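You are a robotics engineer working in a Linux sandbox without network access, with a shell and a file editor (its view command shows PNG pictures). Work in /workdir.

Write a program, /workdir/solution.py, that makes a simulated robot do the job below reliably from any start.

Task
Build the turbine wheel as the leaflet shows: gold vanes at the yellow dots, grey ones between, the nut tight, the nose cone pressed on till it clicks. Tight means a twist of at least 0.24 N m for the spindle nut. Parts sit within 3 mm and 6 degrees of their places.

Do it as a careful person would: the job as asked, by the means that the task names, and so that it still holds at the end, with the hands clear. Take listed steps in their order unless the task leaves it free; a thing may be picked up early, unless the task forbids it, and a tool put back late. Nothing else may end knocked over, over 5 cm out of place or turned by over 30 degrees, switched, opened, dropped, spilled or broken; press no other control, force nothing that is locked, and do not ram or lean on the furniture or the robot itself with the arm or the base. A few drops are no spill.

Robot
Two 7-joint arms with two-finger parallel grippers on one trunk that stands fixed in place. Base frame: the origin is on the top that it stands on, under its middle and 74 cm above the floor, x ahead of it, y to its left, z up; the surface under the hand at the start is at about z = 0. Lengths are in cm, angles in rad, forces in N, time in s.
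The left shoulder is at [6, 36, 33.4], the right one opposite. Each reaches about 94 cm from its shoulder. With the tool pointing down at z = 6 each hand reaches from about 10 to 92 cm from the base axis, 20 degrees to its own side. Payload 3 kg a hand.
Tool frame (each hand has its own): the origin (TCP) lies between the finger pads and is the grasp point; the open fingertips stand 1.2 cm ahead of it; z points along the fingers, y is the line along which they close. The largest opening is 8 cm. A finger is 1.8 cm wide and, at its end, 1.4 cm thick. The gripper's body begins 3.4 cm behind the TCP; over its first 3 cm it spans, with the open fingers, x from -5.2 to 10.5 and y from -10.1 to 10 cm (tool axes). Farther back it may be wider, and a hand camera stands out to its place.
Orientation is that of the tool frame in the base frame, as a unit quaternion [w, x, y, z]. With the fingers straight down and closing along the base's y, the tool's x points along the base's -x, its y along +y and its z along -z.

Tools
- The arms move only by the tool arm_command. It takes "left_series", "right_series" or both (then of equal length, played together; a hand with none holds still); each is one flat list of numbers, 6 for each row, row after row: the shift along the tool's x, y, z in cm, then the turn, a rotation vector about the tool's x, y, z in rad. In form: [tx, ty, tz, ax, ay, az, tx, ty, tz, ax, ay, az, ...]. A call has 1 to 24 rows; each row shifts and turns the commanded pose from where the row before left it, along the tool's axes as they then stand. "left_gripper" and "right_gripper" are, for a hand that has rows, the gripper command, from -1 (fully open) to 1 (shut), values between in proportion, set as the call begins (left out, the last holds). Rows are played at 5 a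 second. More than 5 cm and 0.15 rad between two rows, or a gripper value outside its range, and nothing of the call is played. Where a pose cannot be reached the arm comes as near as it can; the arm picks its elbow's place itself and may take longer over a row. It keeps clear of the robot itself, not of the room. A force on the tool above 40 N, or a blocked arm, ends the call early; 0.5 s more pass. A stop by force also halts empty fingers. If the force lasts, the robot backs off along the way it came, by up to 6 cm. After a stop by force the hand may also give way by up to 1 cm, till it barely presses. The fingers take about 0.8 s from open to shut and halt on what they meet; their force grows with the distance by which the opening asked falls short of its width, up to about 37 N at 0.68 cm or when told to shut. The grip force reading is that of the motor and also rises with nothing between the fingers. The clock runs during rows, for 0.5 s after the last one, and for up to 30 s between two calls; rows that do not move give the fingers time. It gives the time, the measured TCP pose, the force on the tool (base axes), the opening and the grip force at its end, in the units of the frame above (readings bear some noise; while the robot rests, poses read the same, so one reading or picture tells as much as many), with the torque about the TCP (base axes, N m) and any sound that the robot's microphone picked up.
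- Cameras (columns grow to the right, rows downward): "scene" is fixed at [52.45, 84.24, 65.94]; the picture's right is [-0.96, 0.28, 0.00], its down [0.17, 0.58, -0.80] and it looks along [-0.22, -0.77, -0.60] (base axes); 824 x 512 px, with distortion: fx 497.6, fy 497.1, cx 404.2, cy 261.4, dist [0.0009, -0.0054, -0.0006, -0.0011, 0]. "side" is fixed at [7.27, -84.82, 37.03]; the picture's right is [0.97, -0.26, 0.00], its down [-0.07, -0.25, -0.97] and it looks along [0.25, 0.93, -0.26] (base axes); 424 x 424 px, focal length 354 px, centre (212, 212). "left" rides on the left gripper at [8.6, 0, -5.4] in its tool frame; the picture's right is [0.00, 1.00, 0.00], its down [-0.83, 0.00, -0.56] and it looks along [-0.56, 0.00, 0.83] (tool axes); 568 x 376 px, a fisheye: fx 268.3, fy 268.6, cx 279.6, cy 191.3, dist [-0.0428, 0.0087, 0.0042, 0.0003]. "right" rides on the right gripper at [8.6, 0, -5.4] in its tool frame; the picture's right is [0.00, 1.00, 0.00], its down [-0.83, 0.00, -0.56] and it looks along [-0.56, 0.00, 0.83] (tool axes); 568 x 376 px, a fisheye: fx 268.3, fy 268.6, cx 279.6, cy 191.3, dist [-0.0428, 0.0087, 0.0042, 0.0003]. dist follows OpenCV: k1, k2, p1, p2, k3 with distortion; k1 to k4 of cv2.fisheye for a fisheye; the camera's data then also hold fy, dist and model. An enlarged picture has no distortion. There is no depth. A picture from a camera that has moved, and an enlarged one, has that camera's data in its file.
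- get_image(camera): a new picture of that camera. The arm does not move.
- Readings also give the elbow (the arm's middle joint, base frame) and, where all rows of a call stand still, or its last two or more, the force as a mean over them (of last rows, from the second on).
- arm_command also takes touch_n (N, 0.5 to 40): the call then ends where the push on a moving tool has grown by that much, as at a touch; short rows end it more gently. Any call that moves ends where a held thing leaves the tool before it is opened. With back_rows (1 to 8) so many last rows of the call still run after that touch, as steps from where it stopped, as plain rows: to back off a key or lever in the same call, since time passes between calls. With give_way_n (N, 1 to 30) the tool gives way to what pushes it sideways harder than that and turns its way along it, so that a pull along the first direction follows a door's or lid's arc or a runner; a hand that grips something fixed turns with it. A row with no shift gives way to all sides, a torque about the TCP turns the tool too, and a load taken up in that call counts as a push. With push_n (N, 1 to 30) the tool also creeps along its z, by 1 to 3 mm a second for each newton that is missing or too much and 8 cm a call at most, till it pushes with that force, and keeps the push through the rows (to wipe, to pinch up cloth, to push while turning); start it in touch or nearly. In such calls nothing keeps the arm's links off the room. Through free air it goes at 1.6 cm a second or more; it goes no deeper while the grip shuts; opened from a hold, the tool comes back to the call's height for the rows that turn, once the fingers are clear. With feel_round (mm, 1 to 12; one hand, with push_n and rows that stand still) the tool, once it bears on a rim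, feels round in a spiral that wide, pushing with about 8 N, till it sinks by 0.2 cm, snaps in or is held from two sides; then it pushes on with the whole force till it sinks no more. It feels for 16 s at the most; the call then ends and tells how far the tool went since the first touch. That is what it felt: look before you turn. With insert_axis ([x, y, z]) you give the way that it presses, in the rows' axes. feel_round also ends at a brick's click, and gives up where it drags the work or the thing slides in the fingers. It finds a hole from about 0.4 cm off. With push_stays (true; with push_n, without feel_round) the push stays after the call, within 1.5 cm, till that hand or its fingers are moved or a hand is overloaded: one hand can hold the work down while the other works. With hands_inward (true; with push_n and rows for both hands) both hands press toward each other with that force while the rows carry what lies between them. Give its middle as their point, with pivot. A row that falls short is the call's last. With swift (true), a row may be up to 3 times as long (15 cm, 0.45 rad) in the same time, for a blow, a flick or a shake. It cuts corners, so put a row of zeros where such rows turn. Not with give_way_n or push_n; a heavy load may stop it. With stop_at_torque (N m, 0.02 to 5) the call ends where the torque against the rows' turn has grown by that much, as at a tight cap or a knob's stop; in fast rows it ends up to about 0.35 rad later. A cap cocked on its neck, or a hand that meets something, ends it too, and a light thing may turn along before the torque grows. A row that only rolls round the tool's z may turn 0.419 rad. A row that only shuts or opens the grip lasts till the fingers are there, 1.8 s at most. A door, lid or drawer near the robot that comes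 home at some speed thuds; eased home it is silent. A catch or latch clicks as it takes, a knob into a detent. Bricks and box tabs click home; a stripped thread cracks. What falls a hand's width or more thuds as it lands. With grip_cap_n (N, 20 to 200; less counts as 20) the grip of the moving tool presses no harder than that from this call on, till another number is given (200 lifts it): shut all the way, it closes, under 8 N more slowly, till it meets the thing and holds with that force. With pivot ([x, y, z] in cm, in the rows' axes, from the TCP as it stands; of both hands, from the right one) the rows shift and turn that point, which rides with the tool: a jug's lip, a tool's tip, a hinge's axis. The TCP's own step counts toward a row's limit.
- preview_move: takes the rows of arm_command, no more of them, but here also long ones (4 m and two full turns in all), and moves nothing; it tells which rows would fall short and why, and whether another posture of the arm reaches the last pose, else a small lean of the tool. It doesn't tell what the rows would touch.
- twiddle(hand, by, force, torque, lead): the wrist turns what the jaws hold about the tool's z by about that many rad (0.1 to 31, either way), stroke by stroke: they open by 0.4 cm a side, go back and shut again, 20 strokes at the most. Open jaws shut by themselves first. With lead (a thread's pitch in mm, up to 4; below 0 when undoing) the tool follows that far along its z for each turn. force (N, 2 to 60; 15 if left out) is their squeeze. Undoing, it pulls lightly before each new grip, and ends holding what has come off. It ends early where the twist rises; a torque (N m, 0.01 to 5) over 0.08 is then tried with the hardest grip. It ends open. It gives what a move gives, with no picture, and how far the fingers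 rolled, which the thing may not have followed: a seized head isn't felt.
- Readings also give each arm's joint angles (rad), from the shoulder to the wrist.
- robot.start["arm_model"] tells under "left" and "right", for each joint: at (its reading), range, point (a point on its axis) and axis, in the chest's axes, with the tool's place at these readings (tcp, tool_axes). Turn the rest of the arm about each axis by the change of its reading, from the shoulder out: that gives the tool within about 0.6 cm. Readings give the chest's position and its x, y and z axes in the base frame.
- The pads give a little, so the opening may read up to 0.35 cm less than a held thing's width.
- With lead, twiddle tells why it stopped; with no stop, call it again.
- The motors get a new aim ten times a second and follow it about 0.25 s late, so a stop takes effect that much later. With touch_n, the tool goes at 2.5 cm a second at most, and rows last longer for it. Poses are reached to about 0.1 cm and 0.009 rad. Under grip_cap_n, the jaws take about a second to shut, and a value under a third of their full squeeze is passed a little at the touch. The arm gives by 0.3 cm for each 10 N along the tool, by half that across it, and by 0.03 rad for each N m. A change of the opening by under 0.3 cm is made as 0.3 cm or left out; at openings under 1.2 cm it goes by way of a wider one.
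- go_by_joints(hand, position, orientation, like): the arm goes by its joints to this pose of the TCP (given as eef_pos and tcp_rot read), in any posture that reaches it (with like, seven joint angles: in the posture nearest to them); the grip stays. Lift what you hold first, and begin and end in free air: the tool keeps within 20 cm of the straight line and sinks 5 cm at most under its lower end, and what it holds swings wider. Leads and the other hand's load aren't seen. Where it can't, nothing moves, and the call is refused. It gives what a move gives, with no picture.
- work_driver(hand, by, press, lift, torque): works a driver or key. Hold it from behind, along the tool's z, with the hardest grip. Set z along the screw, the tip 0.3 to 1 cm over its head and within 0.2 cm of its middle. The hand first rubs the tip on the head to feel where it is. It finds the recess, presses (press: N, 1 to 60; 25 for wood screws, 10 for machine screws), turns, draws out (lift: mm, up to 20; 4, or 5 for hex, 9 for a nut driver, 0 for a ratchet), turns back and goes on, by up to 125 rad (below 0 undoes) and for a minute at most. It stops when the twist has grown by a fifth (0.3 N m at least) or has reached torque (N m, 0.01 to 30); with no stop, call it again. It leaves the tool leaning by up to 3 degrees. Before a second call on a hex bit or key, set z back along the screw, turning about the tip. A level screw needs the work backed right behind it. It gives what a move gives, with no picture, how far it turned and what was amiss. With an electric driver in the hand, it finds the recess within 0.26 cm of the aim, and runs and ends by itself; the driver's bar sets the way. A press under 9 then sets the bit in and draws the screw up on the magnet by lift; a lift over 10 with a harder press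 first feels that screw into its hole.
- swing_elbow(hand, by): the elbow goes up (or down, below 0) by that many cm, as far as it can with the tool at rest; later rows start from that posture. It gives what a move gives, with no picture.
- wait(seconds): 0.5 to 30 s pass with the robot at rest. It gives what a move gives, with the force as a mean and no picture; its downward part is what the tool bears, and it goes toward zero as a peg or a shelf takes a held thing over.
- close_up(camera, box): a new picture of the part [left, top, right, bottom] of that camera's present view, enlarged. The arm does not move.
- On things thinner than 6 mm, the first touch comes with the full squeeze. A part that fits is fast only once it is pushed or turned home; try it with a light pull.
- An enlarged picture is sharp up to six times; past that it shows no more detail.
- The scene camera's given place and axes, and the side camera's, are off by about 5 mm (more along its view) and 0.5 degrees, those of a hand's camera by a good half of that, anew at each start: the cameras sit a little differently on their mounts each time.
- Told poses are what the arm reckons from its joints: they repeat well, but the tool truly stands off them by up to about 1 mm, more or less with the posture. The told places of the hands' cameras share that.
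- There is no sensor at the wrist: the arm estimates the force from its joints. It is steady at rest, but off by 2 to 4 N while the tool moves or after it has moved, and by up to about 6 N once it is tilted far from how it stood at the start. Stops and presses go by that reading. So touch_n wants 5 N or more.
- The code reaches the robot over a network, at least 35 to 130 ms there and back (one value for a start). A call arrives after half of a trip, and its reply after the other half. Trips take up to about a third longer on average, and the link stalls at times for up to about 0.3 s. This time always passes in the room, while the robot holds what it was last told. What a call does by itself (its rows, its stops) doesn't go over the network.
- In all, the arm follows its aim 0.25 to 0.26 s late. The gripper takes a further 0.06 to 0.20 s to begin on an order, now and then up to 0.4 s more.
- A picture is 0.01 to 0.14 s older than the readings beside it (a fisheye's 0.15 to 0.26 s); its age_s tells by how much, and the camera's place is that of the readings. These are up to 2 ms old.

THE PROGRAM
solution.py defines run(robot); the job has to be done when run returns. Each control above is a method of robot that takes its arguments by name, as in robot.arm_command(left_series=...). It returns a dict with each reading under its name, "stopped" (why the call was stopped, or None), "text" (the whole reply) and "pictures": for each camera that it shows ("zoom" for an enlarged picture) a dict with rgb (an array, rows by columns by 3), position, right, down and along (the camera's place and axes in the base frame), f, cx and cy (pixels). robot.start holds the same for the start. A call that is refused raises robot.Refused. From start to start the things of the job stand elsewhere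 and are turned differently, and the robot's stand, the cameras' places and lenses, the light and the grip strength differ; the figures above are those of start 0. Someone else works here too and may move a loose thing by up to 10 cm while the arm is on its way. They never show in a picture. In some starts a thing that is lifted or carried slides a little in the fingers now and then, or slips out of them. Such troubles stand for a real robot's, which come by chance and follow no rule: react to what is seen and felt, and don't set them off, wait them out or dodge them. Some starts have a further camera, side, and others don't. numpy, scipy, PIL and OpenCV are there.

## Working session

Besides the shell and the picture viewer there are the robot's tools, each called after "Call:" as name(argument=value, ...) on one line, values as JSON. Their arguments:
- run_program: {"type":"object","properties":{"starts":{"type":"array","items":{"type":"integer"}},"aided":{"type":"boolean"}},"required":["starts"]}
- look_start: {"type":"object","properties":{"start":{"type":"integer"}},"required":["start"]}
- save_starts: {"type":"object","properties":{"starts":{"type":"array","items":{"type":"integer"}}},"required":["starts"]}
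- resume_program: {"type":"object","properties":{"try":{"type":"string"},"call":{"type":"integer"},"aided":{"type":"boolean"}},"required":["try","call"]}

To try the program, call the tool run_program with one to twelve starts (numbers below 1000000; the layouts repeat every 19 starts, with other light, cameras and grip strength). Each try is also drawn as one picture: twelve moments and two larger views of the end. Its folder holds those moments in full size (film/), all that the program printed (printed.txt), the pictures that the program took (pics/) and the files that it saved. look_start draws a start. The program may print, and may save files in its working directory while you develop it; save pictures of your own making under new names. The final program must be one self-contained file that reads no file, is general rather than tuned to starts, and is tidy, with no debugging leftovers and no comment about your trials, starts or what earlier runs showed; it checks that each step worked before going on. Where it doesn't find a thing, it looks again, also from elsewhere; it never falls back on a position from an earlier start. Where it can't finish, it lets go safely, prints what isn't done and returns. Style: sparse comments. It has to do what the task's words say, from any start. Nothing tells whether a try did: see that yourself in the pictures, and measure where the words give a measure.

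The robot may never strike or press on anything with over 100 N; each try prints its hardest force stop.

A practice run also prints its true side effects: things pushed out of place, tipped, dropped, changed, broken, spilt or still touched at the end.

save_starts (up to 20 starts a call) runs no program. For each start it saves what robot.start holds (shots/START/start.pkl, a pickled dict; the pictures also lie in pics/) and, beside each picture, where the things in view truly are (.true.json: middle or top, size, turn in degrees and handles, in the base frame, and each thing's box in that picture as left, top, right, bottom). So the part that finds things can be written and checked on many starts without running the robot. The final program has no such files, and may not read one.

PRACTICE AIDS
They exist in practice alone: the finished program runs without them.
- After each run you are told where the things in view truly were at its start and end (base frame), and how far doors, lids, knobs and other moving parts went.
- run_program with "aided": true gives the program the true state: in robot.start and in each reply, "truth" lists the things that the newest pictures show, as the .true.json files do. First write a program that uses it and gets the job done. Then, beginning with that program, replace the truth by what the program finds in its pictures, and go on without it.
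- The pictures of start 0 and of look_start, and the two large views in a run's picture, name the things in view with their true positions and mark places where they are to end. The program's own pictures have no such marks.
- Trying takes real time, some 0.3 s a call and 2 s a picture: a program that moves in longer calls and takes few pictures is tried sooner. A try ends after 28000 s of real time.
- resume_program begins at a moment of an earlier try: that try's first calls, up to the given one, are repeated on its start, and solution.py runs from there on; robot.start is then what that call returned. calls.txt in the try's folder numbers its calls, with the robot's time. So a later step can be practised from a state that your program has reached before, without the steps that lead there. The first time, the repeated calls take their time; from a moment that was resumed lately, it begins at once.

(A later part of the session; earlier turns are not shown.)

Call:
run_program(starts=[76,73,83,68,72,70,71,74,65,77,78,81])

```text
start 76: the program ran to its end; ended at 1107 s after 704 calls; force stops 0; side effects: none; picture: runs/042_start76/film.png
truly, at the start (base frame, cm): brass sleeve middle [45.7, 44.4, 0.8], turned -49.0 degrees; turbine disc middle [47.7, 18.7, 2.1], turned 90.0 degrees; gold turbine vane middle [23.7, 4.5, 1.1], turned 68.0 degrees; grey turbine vane middle [24.1, 18.2, 1.1], turned 117.0 degrees; gold turbine vane middle [30.2, 15.6, 1.1], turned 81.0 degrees; grey turbine vane middle [36.1, 14.3, 1.1], turned 101.0 degrees; gold turbine vane middle [35.0, 28.6, 1.1], turned 54.0 degrees; grey turbine vane middle [11.5, 15.5, 1.1], turned 126.0 degrees; gold turbine vane middle [18.1, -10.5, 1.1], turned -117.0 degrees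; grey turbine vane middle [25.9, -5.8, 1.1], turned -109.0 degrees; gold turbine vane middle [47.4, -5.0, 1.1], turned -127.0 degrees; grey turbine vane middle [33.4, -13.5, 1.1], turned -56.0 degrees; gold turbine vane middle [30.4, -24.6, 1.1], turned -128.0 degrees; grey turbine vane middle [37.2, -29.1, 1.1], turned -86.0 degrees; cover plate middle [47.4, -20.4, 1.0], turned -8.0 degrees; thick washer middle [13.0, -18.9, 0.5], turned -145.0 degrees
truly, at the end (base frame, cm): brass sleeve middle [37.5, 0.1, 4.8], turned -112.0 degrees; turbine disc middle [37.5, 0.0, 7.6], turned -30.0 degrees; gold turbine vane middle [43.4, -3.4, 6.9], turned -30.0 degrees; grey turbine vane middle [34.1, -5.9, 6.9], turned -120.0 degrees; gold turbine vane middle [31.6, 3.5, 6.9], turned 150.0 degrees; grey turbine vane middle [40.9, 5.9, 6.9], turned 60.0 degrees; gold turbine vane middle [37.5, -6.8, 6.9], turned -90.0 degrees; grey turbine vane middle [34.1, 6.0, 6.9], turned 120.0 degrees; gold turbine vane middle [37.5, 6.8, 6.9], turned 90.0 degrees; grey turbine vane middle [30.7, 0.0, 6.9], turned 180.0 degrees; gold turbine vane middle [43.4, 3.4, 6.9], turned 30.0 degrees; grey turbine vane middle [44.3, 0.0, 6.9], turned 0.0 degrees; gold turbine vane middle [31.6, -3.4, 6.9], turned -150.0 degrees; grey turbine vane middle [40.9, -5.9, 6.9], turned -60.0 degrees; cover plate middle [37.4, 0.0, 9.0], turned 20.0 degrees; thick washer middle [37.5, 0.0, 10.4], turned -118.0 degrees
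Trying again: the gold vane was missed by the fingers.
The turbine wheel is built.

start 73: the program ran to its end; ended at 1194 s after 777 calls; force stops 1, the hardest at 40 N; side effects: none; picture: runs/042_start73/film.png
truly, at the start (base frame, cm): brass sleeve middle [7.4, 14.4, 0.8], turned -102.0 degrees; turbine disc middle [49.1, -6.9, 2.1], turned -12.0 degrees; gold turbine vane middle [26.3, 3.9, 1.1], turned 105.0 degrees; grey turbine vane middle [31.7, 2.4, 1.1], turned 92.0 degrees; gold turbine vane middle [42.8, 20.2, 1.1], turned 66.0 degrees; grey turbine vane middle [38.0, 1.8, 1.1], turned -42.0 degrees; gold turbine vane middle [48.9, 7.0, 1.1], turned 84.0 degrees; grey turbine vane middle [13.3, 5.4, 1.1], turned 117.0 degrees; gold turbine vane middle [44.2, -26.8, 1.1], turned -174.0 degrees; grey turbine vane middle [24.2, -24.4, 1.1], turned -59.0 degrees; gold turbine vane middle [50.2, -20.3, 1.1], turned -82.0 degrees; grey turbine vane middle [31.0, -35.9, 1.1], turned -95.0 degrees; gold turbine vane middle [21.2, -33.8, 1.1], turned -108.0 degrees; grey turbine vane middle [33.0, -26.1, 1.1], turned -110.0 degrees; cover plate middle [20.1, -8.4, 1.0], turned 19.0 degrees; thick washer middle [47.2, -37.6, 0.5], turned -134.0 degrees
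truly, at the end (base frame, cm): brass sleeve middle [37.5, -10.0, 4.8], turned 167.0 degrees; turbine disc middle [37.5, -10.0, 7.6], turned -31.0 degrees; gold turbine vane middle [31.7, -6.5, 6.9], turned 149.0 degrees; grey turbine vane middle [41.0, -4.1, 6.9], turned 59.0 degrees; gold turbine vane middle [31.5, -13.3, 6.9], turned -151.0 degrees; grey turbine vane middle [44.3, -10.1, 6.9], turned -1.0 degrees; gold turbine vane middle [37.6, -3.2, 6.9], turned 89.0 degrees; grey turbine vane middle [34.0, -15.8, 6.9], turned -121.0 degrees; gold turbine vane middle [43.3, -13.5, 6.9], turned -31.0 degrees; grey turbine vane middle [30.7, -9.8, 6.9], turned 179.0 degrees; gold turbine vane middle [43.5, -6.7, 6.9], turned 29.0 degrees; grey turbine vane middle [40.8, -16.0, 6.9], turned -61.0 degrees; gold turbine vane middle [37.4, -16.8, 6.9], turned -91.0 degrees; grey turbine vane middle [34.2, -4.0, 6.9], turned 119.0 degrees; cover plate middle [37.5, -10.0, 9.0], turned 18.0 degrees; thick washer middle [37.5, -10.0, 10.4], turned -106.0 degrees
Trying again: the gold vane slipped out of the fingers.
Trying again: stopped (left hand): the held thing left the tool; the commanded pose is now the measured one.
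Trying again: the gold vane slipped out of the fingers.
The turbine wheel is built.

start 83: the program ran to its end; ended at 1495 s after 936 calls; force stops 0; side effects: none; picture: runs/042_start83/film.png
truly, at the start (base frame, cm): brass sleeve middle [8.5, 11.2, 0.8], turned 64.0 degrees; turbine disc middle [46.8, 32.9, 2.1], turned 13.0 degrees; gold turbine vane middle [11.6, 18.8, 1.1], turned 96.0 degrees; grey turbine vane middle [16.1, 12.7, 1.1], turned 89.0 degrees; gold turbine vane middle [19.6, 26.8, 1.1], turned 74.0 degrees; grey turbine vane middle [23.7, 12.9, 1.1], turned 60.0 degrees; gold turbine vane middle [30.8, 24.0, 1.1], turned 74.0 degrees; grey turbine vane middle [3.4, 22.9, 1.1], turned 132.0 degrees; gold turbine vane middle [21.9, -11.0, 1.1], turned -76.0 degrees; grey turbine vane middle [10.6, -15.1, 1.1], turned -73.0 degrees; gold turbine vane middle [39.5, -16.4, 1.1], turned -71.0 degrees; grey turbine vane middle [21.1, -24.9, 1.1], turned -89.0 degrees; gold turbine vane middle [4.3, -13.0, 1.1], turned -71.0 degrees; grey turbine vane middle [32.1, -13.6, 1.1], turned -55.0 degrees; cover plate middle [12.1, -1.2, 1.0], turned 170.0 degrees; thick washer middle [23.6, -42.2, 0.5], turned 122.0 degrees
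truly, at the end (base frame, cm): brass sleeve middle [27.5, 0.0, 4.8], turned -7.0 degrees; turbine disc middle [27.5, 0.0, 7.6], turned -30.0 degrees; gold turbine vane middle [21.6, 3.5, 6.9], turned 150.0 degrees; grey turbine vane middle [30.9, 5.9, 6.9], turned 60.0 degrees; gold turbine vane middle [21.5, -3.4, 6.9], turned -150.0 degrees; grey turbine vane middle [34.3, 0.0, 6.9], turned 0.0 degrees; gold turbine vane middle [27.5, 6.8, 6.9], turned 90.0 degrees; grey turbine vane middle [24.1, 5.9, 6.9], turned 120.0 degrees; gold turbine vane middle [33.4, 3.4, 6.9], turned 30.0 degrees; grey turbine vane middle [20.7, 0.1, 6.9], turned 180.0 degrees; gold turbine vane middle [33.4, -3.5, 6.9], turned -30.0 degrees; grey turbine vane middle [24.0, -5.9, 6.9], turned -121.0 degrees; gold turbine vane middle [27.4, -6.8, 6.9], turned -90.0 degrees; grey turbine vane middle [30.9, -5.9, 6.9], turned -60.0 degrees; cover plate middle [27.5, 0.0, 9.0], turned 173.0 degrees; thick washer middle [27.5, 0.1, 10.4], turned 167.0 degrees
Trying again: the grey vane was missed by the fingers.
Trying again: the disc slipped out of the fingers.
Trying again: the grey vane was missed by the fingers.
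The turbine wheel is built.

start 68: the program ran to its end; ended at 1728 s after 1060 calls; force stops 1, the hardest at 40 N; side effects: none; picture: runs/042_start68/film.png
truly, at the start (base frame, cm): brass sleeve middle [13.5, 60.5, 0.8], turned -127.0 degrees; turbine disc middle [51.0, 57.0, 2.1], turned -130.0 degrees; gold turbine vane middle [18.5, 40.7, 1.1], turned 110.0 degrees; grey turbine vane middle [38.9, 33.9, 1.1], turned 117.0 degrees; gold turbine vane middle [25.1, 52.6, 1.1], turned -126.0 degrees; grey turbine vane middle [22.8, 29.6, 1.1], turned 75.0 degrees; gold turbine vane middle [41.3, 42.5, 1.1], turned 104.0 degrees; grey turbine vane middle [10.3, 46.6, 1.1], turned 130.0 degrees; gold turbine vane middle [26.7, 15.1, 1.1], turned -115.0 degrees; grey turbine vane middle [21.4, 6.6, 1.1], turned -86.0 degrees; gold turbine vane middle [42.8, 9.8, 1.1], turned -70.0 degrees; grey turbine vane middle [27.5, -3.3, 1.1], turned -101.0 degrees; gold turbine vane middle [16.2, -1.5, 1.1], turned -129.0 degrees; grey turbine vane middle [34.6, 4.1, 1.1], turned -109.0 degrees; cover plate middle [48.0, -6.4, 1.0], turned 36.0 degrees; thick washer middle [9.1, -6.6, 0.5], turned 86.0 degrees
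truly, at the end (base frame, cm): brass sleeve middle [32.5, 25.0, 4.8], turned -70.0 degrees; turbine disc middle [32.5, 25.0, 7.6], turned -92.0 degrees; gold turbine vane middle [38.4, 21.4, 6.9], turned -31.0 degrees; grey turbine vane middle [25.7, 25.2, 6.9], turned 179.0 degrees; gold turbine vane middle [26.7, 28.6, 6.9], turned 148.0 degrees; grey turbine vane middle [35.8, 19.0, 6.9], turned -62.0 degrees; gold turbine vane middle [32.7, 31.9, 6.9], turned 88.0 degrees; grey turbine vane middle [29.3, 31.0, 6.9], turned 118.0 degrees; gold turbine vane middle [38.6, 28.2, 6.9], turned 28.0 degrees; grey turbine vane middle [39.4, 24.8, 6.9], turned -2.0 degrees; gold turbine vane middle [32.3, 18.1, 6.9], turned -92.0 degrees; grey turbine vane middle [36.1, 30.8, 6.9], turned 58.0 degrees; gold turbine vane middle [26.5, 21.8, 6.9], turned -152.0 degrees; grey turbine vane middle [28.9, 19.2, 6.9], turned -121.0 degrees; cover plate middle [32.5, 25.0, 9.0], turned 57.0 degrees; thick washer middle [32.5, 25.0, 10.4], turned -28.0 degrees
Trying again: the grey vane was missed by the fingers.
Trying again: stopped (left hand): the held thing left the tool; the commanded pose is now the measured one.
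Trying again: the sleeve slipped out of the fingers.
Trying again: the gold vane is not where it was.
Trying again: the gold vane slipped out of the fingers.
Trying again: the gold vane slipped out of the fingers.
Trying again: the grey vane slipped out of the fingers.
Trying again: the grey vane slipped out of the fingers.
Trying again: the grey vane slipped out of the fingers.
Trying again: the grey vane needs another grip.
Trying again: stopped (right hand): the held thing left the tool; the commanded pose is now the measured one.
Trying again: the cover plate slipped out of the fingers.
The turbine wheel is built.

start 72: the program ran to its end; ended at 1448 s after 910 calls; force stops 0; side effects: none; picture: runs/042_start72/film.png
truly, at the start (base frame, cm): brass sleeve middle [8.5, 59.3, 0.8], turned -27.0 degrees; turbine disc middle [43.7, 51.2, 2.1], turned 6.0 degrees; gold turbine vane middle [19.3, 34.8, 1.1], turned 104.0 degrees; grey turbine vane middle [26.8, 38.8, 1.1], turned 101.0 degrees; gold turbine vane middle [27.6, 49.5, 1.1], turned 86.0 degrees; grey turbine vane middle [34.7, 36.7, 1.1], turned 106.0 degrees; gold turbine vane middle [33.0, 48.4, 1.1], turned 114.0 degrees; grey turbine vane middle [11.5, 46.0, 1.1], turned 100.0 degrees; gold turbine vane middle [18.5, 16.6, 1.1], turned -81.0 degrees; grey turbine vane middle [10.1, 14.2, 1.1], turned -60.0 degrees; gold turbine vane middle [26.7, 6.9, 1.1], turned -58.0 degrees; grey turbine vane middle [15.5, 4.2, 1.1], turned -90.0 degrees; gold turbine vane middle [7.5, 5.2, 1.1], turned -76.0 degrees; grey turbine vane middle [25.0, -3.2, 1.1], turned -117.0 degrees; cover plate middle [43.0, 5.3, 1.0], turned 154.0 degrees; thick washer middle [39.6, -13.6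, 0.5], turned -160.0 degrees
truly, at the end (base frame, cm): brass sleeve middle [32.5, 25.0, 4.8], turned 135.0 degrees; turbine disc middle [32.5, 25.0, 7.6], turned 28.0 degrees; gold turbine vane middle [38.5, 28.3, 6.9], turned 28.0 degrees; grey turbine vane middle [29.2, 31.0, 6.9], turned 119.0 degrees; gold turbine vane middle [26.7, 28.6, 6.9], turned 148.0 degrees; grey turbine vane middle [28.9, 19.2, 6.9], turned -122.0 degrees; gold turbine vane middle [26.4, 21.7, 6.9], turned -151.0 degrees; grey turbine vane middle [25.7, 25.2, 6.9], turned 178.0 degrees; gold turbine vane middle [32.3, 18.2, 6.9], turned -92.0 degrees; grey turbine vane middle [39.3, 24.8, 6.9], turned -1.0 degrees; gold turbine vane middle [38.3, 21.4, 6.9], turned -32.0 degrees; grey turbine vane middle [36.0, 30.8, 6.9], turned 59.0 degrees; gold turbine vane middle [32.7, 31.8, 6.9], turned 88.0 degrees; grey turbine vane middle [35.7, 19.0, 6.9], turned -62.0 degrees; cover plate middle [32.5, 25.1, 9.0], turned -178.0 degrees; thick washer middle [32.5, 25.1, 10.4], turned -108.0 degrees
Trying again: no free way for the right arm.
Trying again: stopped (left hand): the held thing left the tool; the commanded pose is now the measured one.
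Trying again: the grey vane slipped out of the fingers.
The turbine wheel is built.

start 70: the program ran to its end; ended at 1318 s after 792 calls; force stops 0; side effects: none; picture: runs/042_start70/film.png
truly, at the start (base frame, cm): brass sleeve middle [39.7, 12.7, 0.8], turned -29.0 degrees; turbine disc middle [52.7, 37.5, 2.1], turned 115.0 degrees; gold turbine vane middle [10.9, 17.9, 1.1], turned 115.0 degrees; grey turbine vane middle [24.9, 15.9, 1.1], turned 112.0 degrees; gold turbine vane middle [25.0, 27.5, 1.1], turned 76.0 degrees; grey turbine vane middle [36.6, 23.3, 1.1], turned 80.0 degrees; gold turbine vane middle [31.9, 31.5, 1.1], turned 111.0 degrees; grey turbine vane middle [19.8, 34.6, 1.1], turned 92.0 degrees; gold turbine vane middle [15.0, -3.9, 1.1], turned -179.0 degrees; grey turbine vane middle [22.3, -11.0, 1.1], turned -55.0 degrees; gold turbine vane middle [39.3, -7.7, 1.1], turned -127.0 degrees; grey turbine vane middle [24.8, -24.7, 1.1], turned -87.0 degrees; gold turbine vane middle [14.4, -15.8, 1.1], turned 179.0 degrees; grey turbine vane middle [30.9, -19.3, 1.1], turned -112.0 degrees; cover plate middle [44.7, -32.6, 1.0], turned -98.0 degrees; thick washer middle [21.7, 2.4, 0.5], turned 38.0 degrees
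truly, at the end (base frame, cm): brass sleeve middle [32.5, 5.0, 4.8], turned -33.0 degrees; turbine disc middle [32.5, 5.0, 7.6], turned 90.0 degrees; gold turbine vane middle [26.6, 8.5, 6.9], turned 150.0 degrees; grey turbine vane middle [25.7, 5.1, 6.9], turned 180.0 degrees; gold turbine vane middle [38.4, 8.4, 6.9], turned 30.0 degrees; grey turbine vane middle [35.9, 10.9, 6.9], turned 60.0 degrees; gold turbine vane middle [32.5, 11.8, 6.9], turned 90.0 degrees; grey turbine vane middle [29.1, 10.9, 6.9], turned 120.0 degrees; gold turbine vane middle [38.4, 1.6, 6.9], turned -30.0 degrees; grey turbine vane middle [39.3, 5.0, 6.9], turned 0.0 degrees; gold turbine vane middle [32.4, -1.8, 6.9], turned -90.0 degrees; grey turbine vane middle [29.0, -0.9, 6.9], turned -120.0 degrees; gold turbine vane middle [26.6, 1.7, 6.9], turned -150.0 degrees; grey turbine vane middle [35.9, -0.9, 6.9], turned -60.0 degrees; cover plate middle [32.6, 5.0, 9.0], turned -46.0 degrees; thick washer middle [32.5, 5.0, 10.4], turned 5.0 degrees
Trying again: the gold vane was missed by the fingers.
The turbine wheel is built.

start 71: the program ran to its end; ended at 2386 s after 1240 calls; force stops 0; side effects: none; picture: runs/042_start71/film.png
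truly, at the start (base frame, cm): brass sleeve middle [14.9, 13.6, 0.8], turned -95.0 degrees; turbine disc middle [49.1, 8.8, 2.1], turned 168.0 degrees; gold turbine vane middle [19.0, -2.8, 1.1], turned -167.0 degrees; grey turbine vane middle [28.2, -3.6, 1.1], turned 75.0 degrees; gold turbine vane middle [31.8, 16.6, 1.1], turned 96.0 degrees; grey turbine vane middle [29.5, 5.2, 1.1], turned 106.0 degrees; gold turbine vane middle [35.7, 8.3, 1.1], turned -86.0 degrees; grey turbine vane middle [19.2, 6.9, 1.1], turned 4.0 degrees; gold turbine vane middle [26.3, -14.5, 1.1], turned -101.0 degrees; grey turbine vane middle [19.2, -18.6, 1.1], turned -62.0 degrees; gold turbine vane middle [36.4, -25.7, 1.1], turned 130.0 degrees; grey turbine vane middle [20.2, -30.7, 1.1], turned -96.0 degrees; gold turbine vane middle [24.7, -40.7, 1.1], turned -118.0 degrees; grey turbine vane middle [29.8, -28.4, 1.1], turned -107.0 degrees; cover plate middle [48.6, -23.5, 1.0], turned 147.0 degrees; thick washer middle [14.4, -46.1, 0.5], turned 33.0 degrees
truly, at the end (base frame, cm): brass sleeve middle [37.5, -10.0, 4.8], turned -132.0 degrees; turbine disc middle [37.5, -10.0, 7.7], turned 150.0 degrees; gold turbine vane middle [31.5, -13.5, 6.9], turned -150.0 degrees; grey turbine vane middle [44.3, -21.6, 1.4], turned -127.0 degrees; gold turbine vane middle [37.5, -3.1, 6.9], turned 90.0 degrees; grey turbine vane middle [30.6, -10.0, 6.9], turned -180.0 degrees; gold turbine vane middle [43.4, -6.5, 6.9], turned 30.0 degrees; grey turbine vane middle [41.0, -15.9, 6.9], turned -60.0 degrees; gold turbine vane middle [31.5, -6.6, 6.8], turned 150.0 degrees; grey turbine vane middle [44.4, -9.9, 6.8], turned 0.0 degrees; gold turbine vane middle [43.5, -13.4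, 6.9], turned -30.0 degrees; grey turbine vane middle [40.9, -4.0, 6.8], turned 60.0 degrees; gold turbine vane middle [37.5, -16.9, 6.9], turned -90.0 degrees; grey turbine vane middle [34.0, -4.0, 6.9], turned 120.0 degrees; cover plate middle [48.6, -23.5, 1.0], turned 147.0 degrees; thick washer middle [14.4, -46.1, 0.5], turned 33.0 degrees
Trying again: stopped (right hand): the held thing left the tool; the commanded pose is now the measured one.
Trying again: the gold vane slipped out of the fingers.
Trying again: the gold vane slipped out of the fingers.
Trying again: the gold vane slipped out of the fingers.
Trying again: stopped (left hand): the held thing left the tool; the commanded pose is now the measured one.
Trying again: the grey vane slipped out of the fingers.
Trying again: the grey vane is not in its seat.
Trying again: the grey vane is not where it was.
Trying again: a grey vane is nowhere to be seen.
Trying again: the grey vane is not in its seat.
Trying again: a grey vane is nowhere to be seen.
Trying again: the grey vane is not in its seat.
Trying again: a grey vane is nowhere to be seen.
Trying again: the grey vane is not in its seat.
Trying again: a grey vane is nowhere to be seen.
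Trying again: the grey vane is not in its seat.
Trying again: a grey vane is nowhere to be seen.
Trying again: the grey vane is not in its seat.
Trying again: a grey vane is nowhere to be seen.
Trying again: the grey vane is not in its seat.
Trying again: the grey vane is not where it was.
Trying again: a grey vane is nowhere to be seen.
Not finished: the grey vane is not in its seat. Not done: grey vane, cover plate, washer, nut, nose cone

start 74: the program ran to its end; ended at 1234 s after 758 calls; force stops 0; side effects: none; picture: runs/042_start74/film.png
truly, at the start (base frame, cm): brass sleeve middle [11.1, 24.4, 0.8], turned 64.0 degrees; turbine disc middle [48.4, 22.9, 2.1], turned 65.0 degrees; gold turbine vane middle [23.7, 11.2, 1.1], turned 148.0 degrees; grey turbine vane middle [32.3, 16.0, 1.1], turned 83.0 degrees; gold turbine vane middle [31.4, 25.2, 1.1], turned -172.0 degrees; grey turbine vane middle [44.1, 10.2, 1.1], turned 116.0 degrees; gold turbine vane middle [37.4, 25.5, 1.1], turned 88.0 degrees; grey turbine vane middle [18.4, 24.2, 1.1], turned 95.0 degrees; gold turbine vane middle [20.3, -13.8, 1.1], turned -95.0 degrees; grey turbine vane middle [28.5, -7.6, 1.1], turned -52.0 degrees; gold turbine vane middle [33.7, -16.7, 1.1], turned -55.0 degrees; grey turbine vane middle [30.3, -25.8, 1.1], turned -62.0 degrees; gold turbine vane middle [16.0, -23.7, 1.1], turned -125.0 degrees; grey turbine vane middle [39.5, -27.9, 1.1], turned -116.0 degrees; cover plate middle [48.8, -11.0, 1.0], turned -22.0 degrees; thick washer middle [12.4, -15.2, 0.5], turned 51.0 degrees
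truly, at the end (base frame, cm): turbine disc middle [37.5, 0.0, 7.6], turned 29.0 degrees; gold turbine vane middle [43.4, -3.5, 6.9], turned -31.0 degrees; grey turbine vane middle [41.0, 5.9, 6.9], turned 59.0 degrees; gold turbine vane middle [31.6, 3.5, 6.9], turned 149.0 degrees; grey turbine vane middle [30.7, 0.1, 6.9], turned 179.0 degrees; gold turbine vane middle [43.5, 3.4, 6.9], turned 29.0 degrees; grey turbine vane middle [34.2, 6.0, 6.9], turned 119.0 degrees; gold turbine vane middle [37.4, -6.8, 6.9], turned -91.0 degrees; grey turbine vane middle [44.3, -0.1, 6.9], turned -1.0 degrees; gold turbine vane middle [37.6, 6.8, 6.9], turned 89.0 degrees; grey turbine vane middle [40.9, -5.9, 6.9], turned -61.0 degrees; gold turbine vane middle [31.6, -3.3, 6.9], turned -151.0 degrees; grey turbine vane middle [34.0, -5.9, 6.9], turned -121.0 degrees; cover plate middle [37.5, 0.1, 9.0], turned -24.0 degrees; thick washer middle [37.5, 0.0, 10.4], turned 78.0 degrees; spindle nut middle [37.5, 0.0, 11.6], turned -135.0 degrees
Trying again: the sleeve is out of reach.
Trying again: the sleeve was missed by the fingers.
Trying again: the sleeve was missed by the fingers.
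Trying again: the gold vane was missed by the fingers.
The turbine wheel is built.

start 65: the program ran to its end; ended at 1113 s after 697 calls; force stops 0; side effects: none; picture: runs/042_start65/film.png
truly, at the start (base frame, cm): brass sleeve middle [11.0, 22.7, 0.8], turned -62.0 degrees; turbine disc middle [45.3, 30.7, 2.1], turned -123.0 degrees; gold turbine vane middle [14.0, 2.1, 1.1], turned -35.0 degrees; grey turbine vane middle [39.1, 6.7, 1.1], turned 69.0 degrees; gold turbine vane middle [13.3, 10.2, 1.1], turned 72.0 degrees; grey turbine vane middle [21.0, 12.2, 1.1], turned 55.0 degrees; gold turbine vane middle [46.8, 16.6, 1.1], turned -9.0 degrees; grey turbine vane middle [25.8, 19.8, 1.1], turned 99.0 degrees; gold turbine vane middle [26.0, -20.2, 1.1], turned -72.0 degrees; grey turbine vane middle [18.9, -14.8, 1.1], turned -66.0 degrees; gold turbine vane middle [40.5, -14.5, 1.1], turned -77.0 degrees; grey turbine vane middle [25.7, -28.2, 1.1], turned -114.0 degrees; gold turbine vane middle [33.3, -18.5, 1.1], turned -133.0 degrees; grey turbine vane middle [31.6, -27.0, 1.1], turned -85.0 degrees; cover plate middle [42.0, -30.1, 1.0], turned -14.0 degrees; thick washer middle [24.1, -48.6, 0.5], turned 120.0 degrees
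truly, at the end (base frame, cm): turbine disc middle [32.5, -5.0, 7.6], turned -150.0 degrees; gold turbine vane middle [26.6, -1.6, 6.9], turned 150.0 degrees; grey turbine vane middle [35.9, 0.9, 6.9], turned 60.0 degrees; gold turbine vane middle [38.4, -1.7, 6.9], turned 29.0 degrees; grey turbine vane middle [29.1, 0.9, 6.9], turned 120.0 degrees; gold turbine vane middle [32.4, -11.8, 6.9], turned -90.0 degrees; grey turbine vane middle [25.7, -5.0, 6.9], turned 180.0 degrees; gold turbine vane middle [32.5, 1.8, 6.9], turned 89.0 degrees; grey turbine vane middle [39.3, -5.1, 6.9], turned 0.0 degrees; gold turbine vane middle [38.4, -8.5, 6.9], turned -30.0 degrees; grey turbine vane middle [29.0, -10.9, 6.9], turned -120.0 degrees; gold turbine vane middle [26.6, -8.4, 6.9], turned -150.0 degrees; grey turbine vane middle [35.9, -11.0, 6.9], turned -60.0 degrees; cover plate middle [32.5, -5.0, 9.0], turned -16.0 degrees; thick washer middle [32.5, -5.0, 10.4], turned -85.0 degrees; spindle nut middle [32.5, -5.0, 11.6], turned -25.0 degrees
Trying again: the grey vane was missed by the fingers.
The turbine wheel is built.

start 77: the program ran to its end; ended at 905 s after 608 calls; force stops 0; side effects: none; picture: runs/042_start77/film.png
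truly, at the start (base frame, cm): brass sleeve middle [22.4, 7.9, 0.8], turned -9.0 degrees; turbine disc middle [48.9, 16.4, 2.1], turned -81.0 degrees; gold turbine vane middle [19.3, 15.8, 1.1], turned 61.0 degrees; grey turbine vane middle [28.6, 10.3, 1.1], turned 121.0 degrees; gold turbine vane middle [31.1, 27.0, 1.1], turned 98.0 degrees; grey turbine vane middle [37.6, 14.5, 1.1], turned -31.0 degrees; gold turbine vane middle [37.1, 26.6, 1.1], turned -82.0 degrees; grey turbine vane middle [20.3, 28.1, 1.1], turned 124.0 degrees; gold turbine vane middle [31.8, -12.7, 1.1], turned -104.0 degrees; grey turbine vane middle [21.3, -3.5, 1.1], turned -119.0 degrees; gold turbine vane middle [37.2, -12.6, 1.1], turned -77.0 degrees; grey turbine vane middle [22.4, -13.2, 1.1], turned -84.0 degrees; gold turbine vane middle [14.4, -13.7, 1.1], turned -94.0 degrees; grey turbine vane middle [39.4, -21.5, 1.1], turned -97.0 degrees; cover plate middle [49.2, -16.5, 1.0], turned 10.0 degrees; thick washer middle [17.8, -21.4, 0.5], turned -20.0 degrees
truly, at the end (base frame, cm): brass sleeve middle [37.5, 0.0, 4.8], turned -43.0 degrees; turbine disc middle [37.5, 0.0, 7.6], turned -150.0 degrees; gold turbine vane middle [31.6, 3.4, 6.9], turned 150.0 degrees; grey turbine vane middle [34.0, 5.9, 6.9], turned 120.0 degrees; gold turbine vane middle [43.4, 3.4, 6.9], turned 30.0 degrees; grey turbine vane middle [40.9, 5.9, 6.9], turned 60.0 degrees; gold turbine vane middle [43.4, -3.4, 6.9], turned -30.0 degrees; grey turbine vane middle [34.1, -6.0, 6.9], turned -120.0 degrees; gold turbine vane middle [37.4, 6.8, 6.9], turned 91.0 degrees; grey turbine vane middle [30.7, -0.1, 6.9], turned -180.0 degrees; gold turbine vane middle [37.5, -6.9, 6.9], turned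 -90.0 degrees; grey turbine vane middle [40.9, -6.0, 6.9], turned -60.0 degrees; gold turbine vane middle [31.5, -3.5, 6.9], turned -150.0 degrees; grey turbine vane middle [44.3, 0.0, 6.9], turned 0.0 degrees; cover plate middle [37.4, -0.1, 9.0], turned 13.0 degrees; thick washer middle [37.5, 0.0, 10.4], turned 31.0 degrees
The turbine wheel is built.

start 78: the program ran to its end; ended at 1076 s after 669 calls; force stops 0; side effects: none; picture: runs/042_start78/film.png
truly, at the start (base frame, cm): brass sleeve middle [29.3, 34.9, 0.8], turned 125.0 degrees; turbine disc middle [48.8, 30.5, 2.1], turned 6.0 degrees; gold turbine vane middle [21.5, 4.1, 1.1], turned 111.0 degrees; grey turbine vane middle [31.1, 9.7, 1.1], turned 79.0 degrees; gold turbine vane middle [19.8, 12.4, 1.1], turned 114.0 degrees; grey turbine vane middle [39.9, 6.3, 1.1], turned 86.0 degrees; gold turbine vane middle [46.9, 12.5, 1.1], turned 75.0 degrees; grey turbine vane middle [19.7, 19.4, 1.1], turned 26.0 degrees; gold turbine vane middle [32.2, -23.2, 1.1], turned -72.0 degrees; grey turbine vane middle [13.3, -11.3, 1.1], turned -73.0 degrees; gold turbine vane middle [28.8, -13.9, 1.1], turned -77.0 degrees; grey turbine vane middle [39.5, -22.9, 1.1], turned -68.0 degrees; gold turbine vane middle [25.9, -31.2, 1.1], turned 7.0 degrees; grey turbine vane middle [38.2, -31.6, 1.1], turned -79.0 degrees; cover plate middle [49.3, -15.5, 1.0], turned 96.0 degrees; thick washer middle [22.8, -14.4, 0.5], turned -99.0 degrees
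truly, at the end (base frame, cm): brass sleeve middle [37.5, -5.0, 4.8], turned 95.0 degrees; turbine disc middle [37.5, -5.0, 7.6], turned -31.0 degrees; gold turbine vane middle [31.5, -8.3, 6.9], turned -151.0 degrees; grey turbine vane middle [44.3, -5.1, 6.9], turned -1.0 degrees; gold turbine vane middle [37.3, -11.8, 6.9], turned -91.0 degrees; grey turbine vane middle [40.8, -11.0, 6.9], turned -61.0 degrees; gold turbine vane middle [43.5, -1.7, 6.9], turned 29.0 degrees; grey turbine vane middle [33.9, -10.9, 6.9], turned -121.0 degrees; gold turbine vane middle [31.6, -1.4, 6.9], turned 149.0 degrees; grey turbine vane middle [34.2, 1.0, 6.9], turned 119.0 degrees; gold turbine vane middle [43.3, -8.5, 6.9], turned -31.0 degrees; grey turbine vane middle [41.0, 0.9, 6.9], turned 59.0 degrees; gold turbine vane middle [37.6, 1.8, 6.9], turned 89.0 degrees; grey turbine vane middle [30.6, -4.9, 6.9], turned 179.0 degrees; cover plate middle [37.5, -5.1, 9.0], turned 156.0 degrees; thick washer middle [37.4, -5.0, 10.4], turned -68.0 degrees
Trying again: the nut slipped out of the fingers.
The turbine wheel is built.

start 81: the program ran to its end; ended at 1026 s after 658 calls; force stops 0; side effects: none; picture: runs/042_start81/film.png
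truly, at the start (base frame, cm): brass sleeve middle [13.0, 21.9, 0.8], turned 103.0 degrees; turbine disc middle [48.1, 43.7, 2.1], turned 15.0 degrees; gold turbine vane middle [21.3, 24.1, 1.1], turned 113.0 degrees; grey turbine vane middle [19.2, 10.5, 1.1], turned -149.0 degrees; gold turbine vane middle [43.8, 29.0, 1.1], turned -90.0 degrees; grey turbine vane middle [50.4, 23.9, 1.1], turned 75.0 degrees; gold turbine vane middle [31.2, 24.0, 1.1], turned 105.0 degrees; grey turbine vane middle [37.2, 41.3, 1.1], turned 93.0 degrees; gold turbine vane middle [19.2, 2.7, 1.1], turned -120.0 degrees; grey turbine vane middle [27.6, -5.2, 1.1], turned -98.0 degrees; gold turbine vane middle [36.4, -6.0, 1.1], turned -116.0 degrees; grey turbine vane middle [18.6, -10.6, 1.1], turned 2.0 degrees; gold turbine vane middle [25.0, -20.7, 1.1], turned -76.0 degrees; grey turbine vane middle [34.6, -15.1, 1.1], turned -71.0 degrees; cover plate middle [48.6, -3.3, 1.0], turned -153.0 degrees; thick washer middle [52.1, -16.1, 0.5], turned 43.0 degrees
truly, at the end (base frame, cm): brass sleeve middle [37.5, 10.0, 4.8], turned -147.0 degrees; turbine disc middle [37.5, 10.0, 7.6], turned -31.0 degrees; gold turbine vane middle [43.5, 13.3, 6.9], turned 29.0 degrees; grey turbine vane middle [33.9, 4.1, 6.9], turned -121.0 degrees; gold turbine vane middle [31.5, 6.8, 6.9], turned -151.0 degrees; grey turbine vane middle [30.7, 10.2, 6.9], turned 179.0 degrees; gold turbine vane middle [31.7, 13.6, 6.9], turned 149.0 degrees; grey turbine vane middle [34.2, 16.1, 6.9], turned 118.0 degrees; gold turbine vane middle [37.6, 16.8, 6.9], turned 88.0 degrees; grey turbine vane middle [41.1, 15.9, 6.9], turned 59.0 degrees; gold turbine vane middle [37.3, 3.2, 6.9], turned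 -91.0 degrees; grey turbine vane middle [44.3, 9.8, 6.9], turned -2.0 degrees; gold turbine vane middle [43.3, 6.5, 6.9], turned -31.0 degrees; grey turbine vane middle [40.7, 4.0, 6.9], turned -61.0 degrees; cover plate middle [37.4, 10.1, 9.0], turned -128.0 degrees; thick washer middle [37.5, 10.1, 10.4], turned 78.0 degrees
The turbine wheel is built.
```

```bash
cd /workdir; python3 dev/rep.py 042 | cut -c1-150 | grep -v "held thing le\|nowhere\|ASTRAY \[\]"; for r in 73 68; do grep -n -B6 -A3 "STOP" runs/042_start$r/trace.txt | grep -B6 -A3 -i "STOP.*\(40\|force on the tool [^c]\|blocked\)" | cut -c1-260 | head -24; done
```

```text
042_start65 t=1112 cpu=74 shifts=5 refused=0 twists [0.2, 0.27, 0.29, 0.0]
     106:the grey vane was missed by the fingers
     1103:press_cone HEARD snap F[-0.2 -3.6 19.8]
042_start68 t=1728 cpu=187 shifts=15 refused=2 twists [0.26, 0.57, 0.51, 0.0]
     209:the grey vane was missed by the fingers
     349:the sleeve slipped out of the fingers
     635:the gold vane is not where it was
     668:take STOP stopped in row 5 (right hand): the held
     668:the gold vane slipped out of the fingers
     761:take STOP stopped in row 6 (left hand): the held 
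     761:the gold vane slipped out of the fingers
     1039:take STOP stopped in row 5 (right hand): the held
     1039:the grey vane slipped out of the fingers
     1136:take STOP stopped in row 6 (left hand): the held 
     1136:the grey vane slipped out of the fingers
     1197:take STOP stopped in row 6 (right hand): the held
     1197:the grey vane slipped out of the fingers
     1210:the grey vane needs another grip
     1310:the cover plate slipped out of the fingers
     1597:screw_nut STOP the force on the tool passed its limit 
     1719:press_cone HEARD snap F[ 1.6 -2.  16.6]
042_start70 t=1318 cpu=96 shifts=8 refused=0 twists [0.11, 0.14, 0.13, -0.01]
     321:the gold vane was missed by the fingers
     1308:press_cone HEARD snap F[-1.8 -3.  18.2]
042_start71 t=2386 cpu=835 shifts=7 refused=0 twists []
     318:the gold vane slipped out of the fingers
     468:take STOP stopped in row 5 (left hand): the held 
     468:the gold vane slipped out of the fingers
     556:take STOP stopped in row 6 (right hand): the held
     556:the gold vane slipped out of the fingers
     705:the grey vane slipped out of the fingers
     713:the grey vane is not in its seat
     897:the grey vane is not where it was
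     1060:the grey vane is not in its seat
     1256:the grey vane is not in its seat
     1453:the grey vane is not in its seat
     1656:the grey vane is not in its seat
     1841:the grey vane is not in its seat
     2040:the grey vane is not in its seat
     2179:the grey vane is not where it was
     2349:the grey vane is not in its seat
042_start72 t=1448 cpu=114 shifts=12 refused=2 twists [0.43, 0.42, 0.39, 0.0]
     303:no free way for the right arm
     1015:the grey vane slipped out of the fingers
     1439:press_cone HEARD snap F[-2.2 -4.4 16.1]
042_start73 t=1194 cpu=83 shifts=8 refused=1 twists [-0.14, 0.03, 0.06, -0.02, 0.56, 0.52, 0.26, 0.01]
     473:take STOP stopped in row 6 (left hand): the held 
     473:the gold vane slipped out of the fingers
     501:the gold vane slipped out of the fingers
     1077:screw_nut STOP the force on the tool passed its limit 
     1185:press_cone HEARD snap F[-0.8 -1.5 16.5]
042_start74 t=1234 cpu=92 shifts=6 refused=0 twists [0.31, 0.57, 0.42, 0.0]
     153:the sleeve is out of reach
     191:the sleeve was missed by the fingers
     223:the sleeve was missed by the fingers
     494:the gold vane was missed by the fingers
     1224:press_cone HEARD snap F[-2.7 -3.  15.5]
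042_start76 t=1107 cpu=72 shifts=5 refused=0 twists [0.47, 0.57, 0.34, 0.01]
     136:the gold vane was missed by the fingers
     1098:press_cone HEARD snap F[-3.2 -1.5 17. ]
042_start77 t=905 cpu=46 shifts=2 refused=0 twists [0.1, 0.17, 0.14, 0.0]
     896:press_cone HEARD snap F[-2.1  0.9 19.5]
042_start78 t=1075 cpu=70 shifts=2 refused=0 twists [0.17, 0.32, 0.19, 0.01]
     792:take STOP stopped in row 6 (left hand): the held 
     792:the nut slipped out of the fingers
     1066:press_cone HEARD snap F[-1.8 -4.  14.1]
042_start81 t=1026 cpu=54 shifts=4 refused=0 twists [0.34, 0.31, 0.33, 0.0]
     1017:press_cone HEARD snap F[-2.1  0.3 17.5]
042_start83 t=1495 cpu=141 shifts=11 refused=8 twists [0.19, 0.19, 0.03, -0.02]
     190:the grey vane was missed by the fingers
     352:take STOP stopped in row 6 (right hand): the held
     352:the disc slipped out of the fingers
     1010:the grey vane was missed by the fingers
     1485:press_cone HEARD snap F[-3.7 -2.4 13.6]
967:  t=930 r arm_com {'touch_n': 8} -> [37.51 -9.93 13.34] F[ 0.3 -0.8  0.8] M0.08 o=3.53 g=42.4 STOP stopped in row 17 (right hand): the force on the tool changed by as much as was asked; the commanded pose now lies on the row's line, as far along as the too
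968-  t=932 r arm_com {'right_gripper': -0.08749999999999991} -> [37.51 -9.95 13.34] F[ 1.9 -0.9  0.6] M0.06 o=4.34 g=0.1  
969-== screw_nut ['right'] cpu 82
970-  t=932 r arm_com {'touch_n': 8} -> [37.5  -9.95 13.31] F[ 1.8 -1.   0.8] M0.07 o=4.34 g=0.1  
971-  t=1000 r twiddle {'by': 31, 'force': 15, 'torque': 0.27999999999999997, 'lead': 1.75} -> [37.51 -9.98 12.81] F[ 1.8 -0.5  0.2] M0.17 o=5.46 g=0.0  
972-  t=1067 r twiddle {'by': 31, 'force': 15, 'torque': 0.27999999999999997, 'lead': 1.75} -> [37.49 -9.95 12.25] F[ 0.1 -1.   0.6] M-0.04 o=5.46 g=0.2  
973:  t=1077 r twiddle {'by': 31, 'force': 40, 'torque': 0.27999999999999997, 'lead': 1.75} -> [ 37.52 -10.    12.23] F[ 1.3 -0.3 -1.6] M0.17 o=3.53 g=41.7 STOP the force on the tool passed its limit at 40 N (the readings are from after the stop); the commande
974-  t=1078 r arm_com {'right_gripper': -0.08749999999999991} -> [ 37.52 -10.    12.24] F[ 1.1 -0.8 -0.5] M0.12 o=4.34 g=0.1  
975-  t=1080 r arm_com {} -> [37.54 -9.98 12.31] F[2.4 0.8 0.1] M0.25 o=4.34 g=0.0  
976-  t=1081 r arm_com {} -> [37.54 -9.99 12.32] F[ 0.6 -1.  -0.2] M0.19 o=4.34 g=0.0  
1402:  t=1440 r arm_com {'touch_n': 8} -> [32.47 25.08 13.34] F[0.2 1.1 0.9] M-0.04 o=3.55 g=39.4 STOP stopped in row 17 (right hand): the force on the tool changed by as much as was asked; the commanded pose now lies on the row's line, as far along as the too
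1403-  t=1442 r arm_com {'right_gripper': -0.08749999999999991} -> [32.47 25.08 13.34] F[0.  1.6 0.7] M-0.04 o=4.34 g=0.1  
1404-== screw_nut ['right'] cpu 181
1405-  t=1442 r arm_com {'touch_n': 8} -> [32.47 25.09 13.34] F[ 0.8  2.4 -1.1] M-0.1 o=4.34 g=0.0  
1406-  t=1509 r twiddle {'by': 31, 'force': 15, 'torque': 0.27999999999999997, 'lead': 1.75} -> [32.59 25.09 12.73] F[ 1.5  1.1 -1.2] M0.05 o=5.45 g=0.0  
1407-  t=1574 r twiddle {'by': 31, 'force': 15, 'torque': 0.27999999999999997, 'lead': 1.75} -> [32.49 25.02 12.22] F[-1.2  3.5 -1.4] M-0.08 o=5.45 g=0.0  
1408:  t=1597 r twiddle {'by': 31, 'force': 40, 'torque': 0.27999999999999997, 'lead': 1.75} -> [32.48 25.06 12.22] F[ 1.5  4.5 -1.2] M-0.09 o=3.55 g=38.8 STOP the force on the tool passed its limit at 40 N (the readings are from after the stop); the commanded
1409-  t=1598 r arm_com {'right_gripper': -0.08749999999999991} -> [32.48 25.06 12.22] F[ 0.9  2.4 -1.9] M-0.06 o=4.34 g=0.0  
1410-  t=1599 r arm_com {} -> [32.49 25.05 12.38] F[ 2.2  1.7 -0.8] M-0.09 o=4.34 g=0.1  
1411-  t=1600 r arm_com {} -> [32.45 25.06 12.34] F[0.7 2.1 1.1] M0.06 o=4.34 g=0.1  
```

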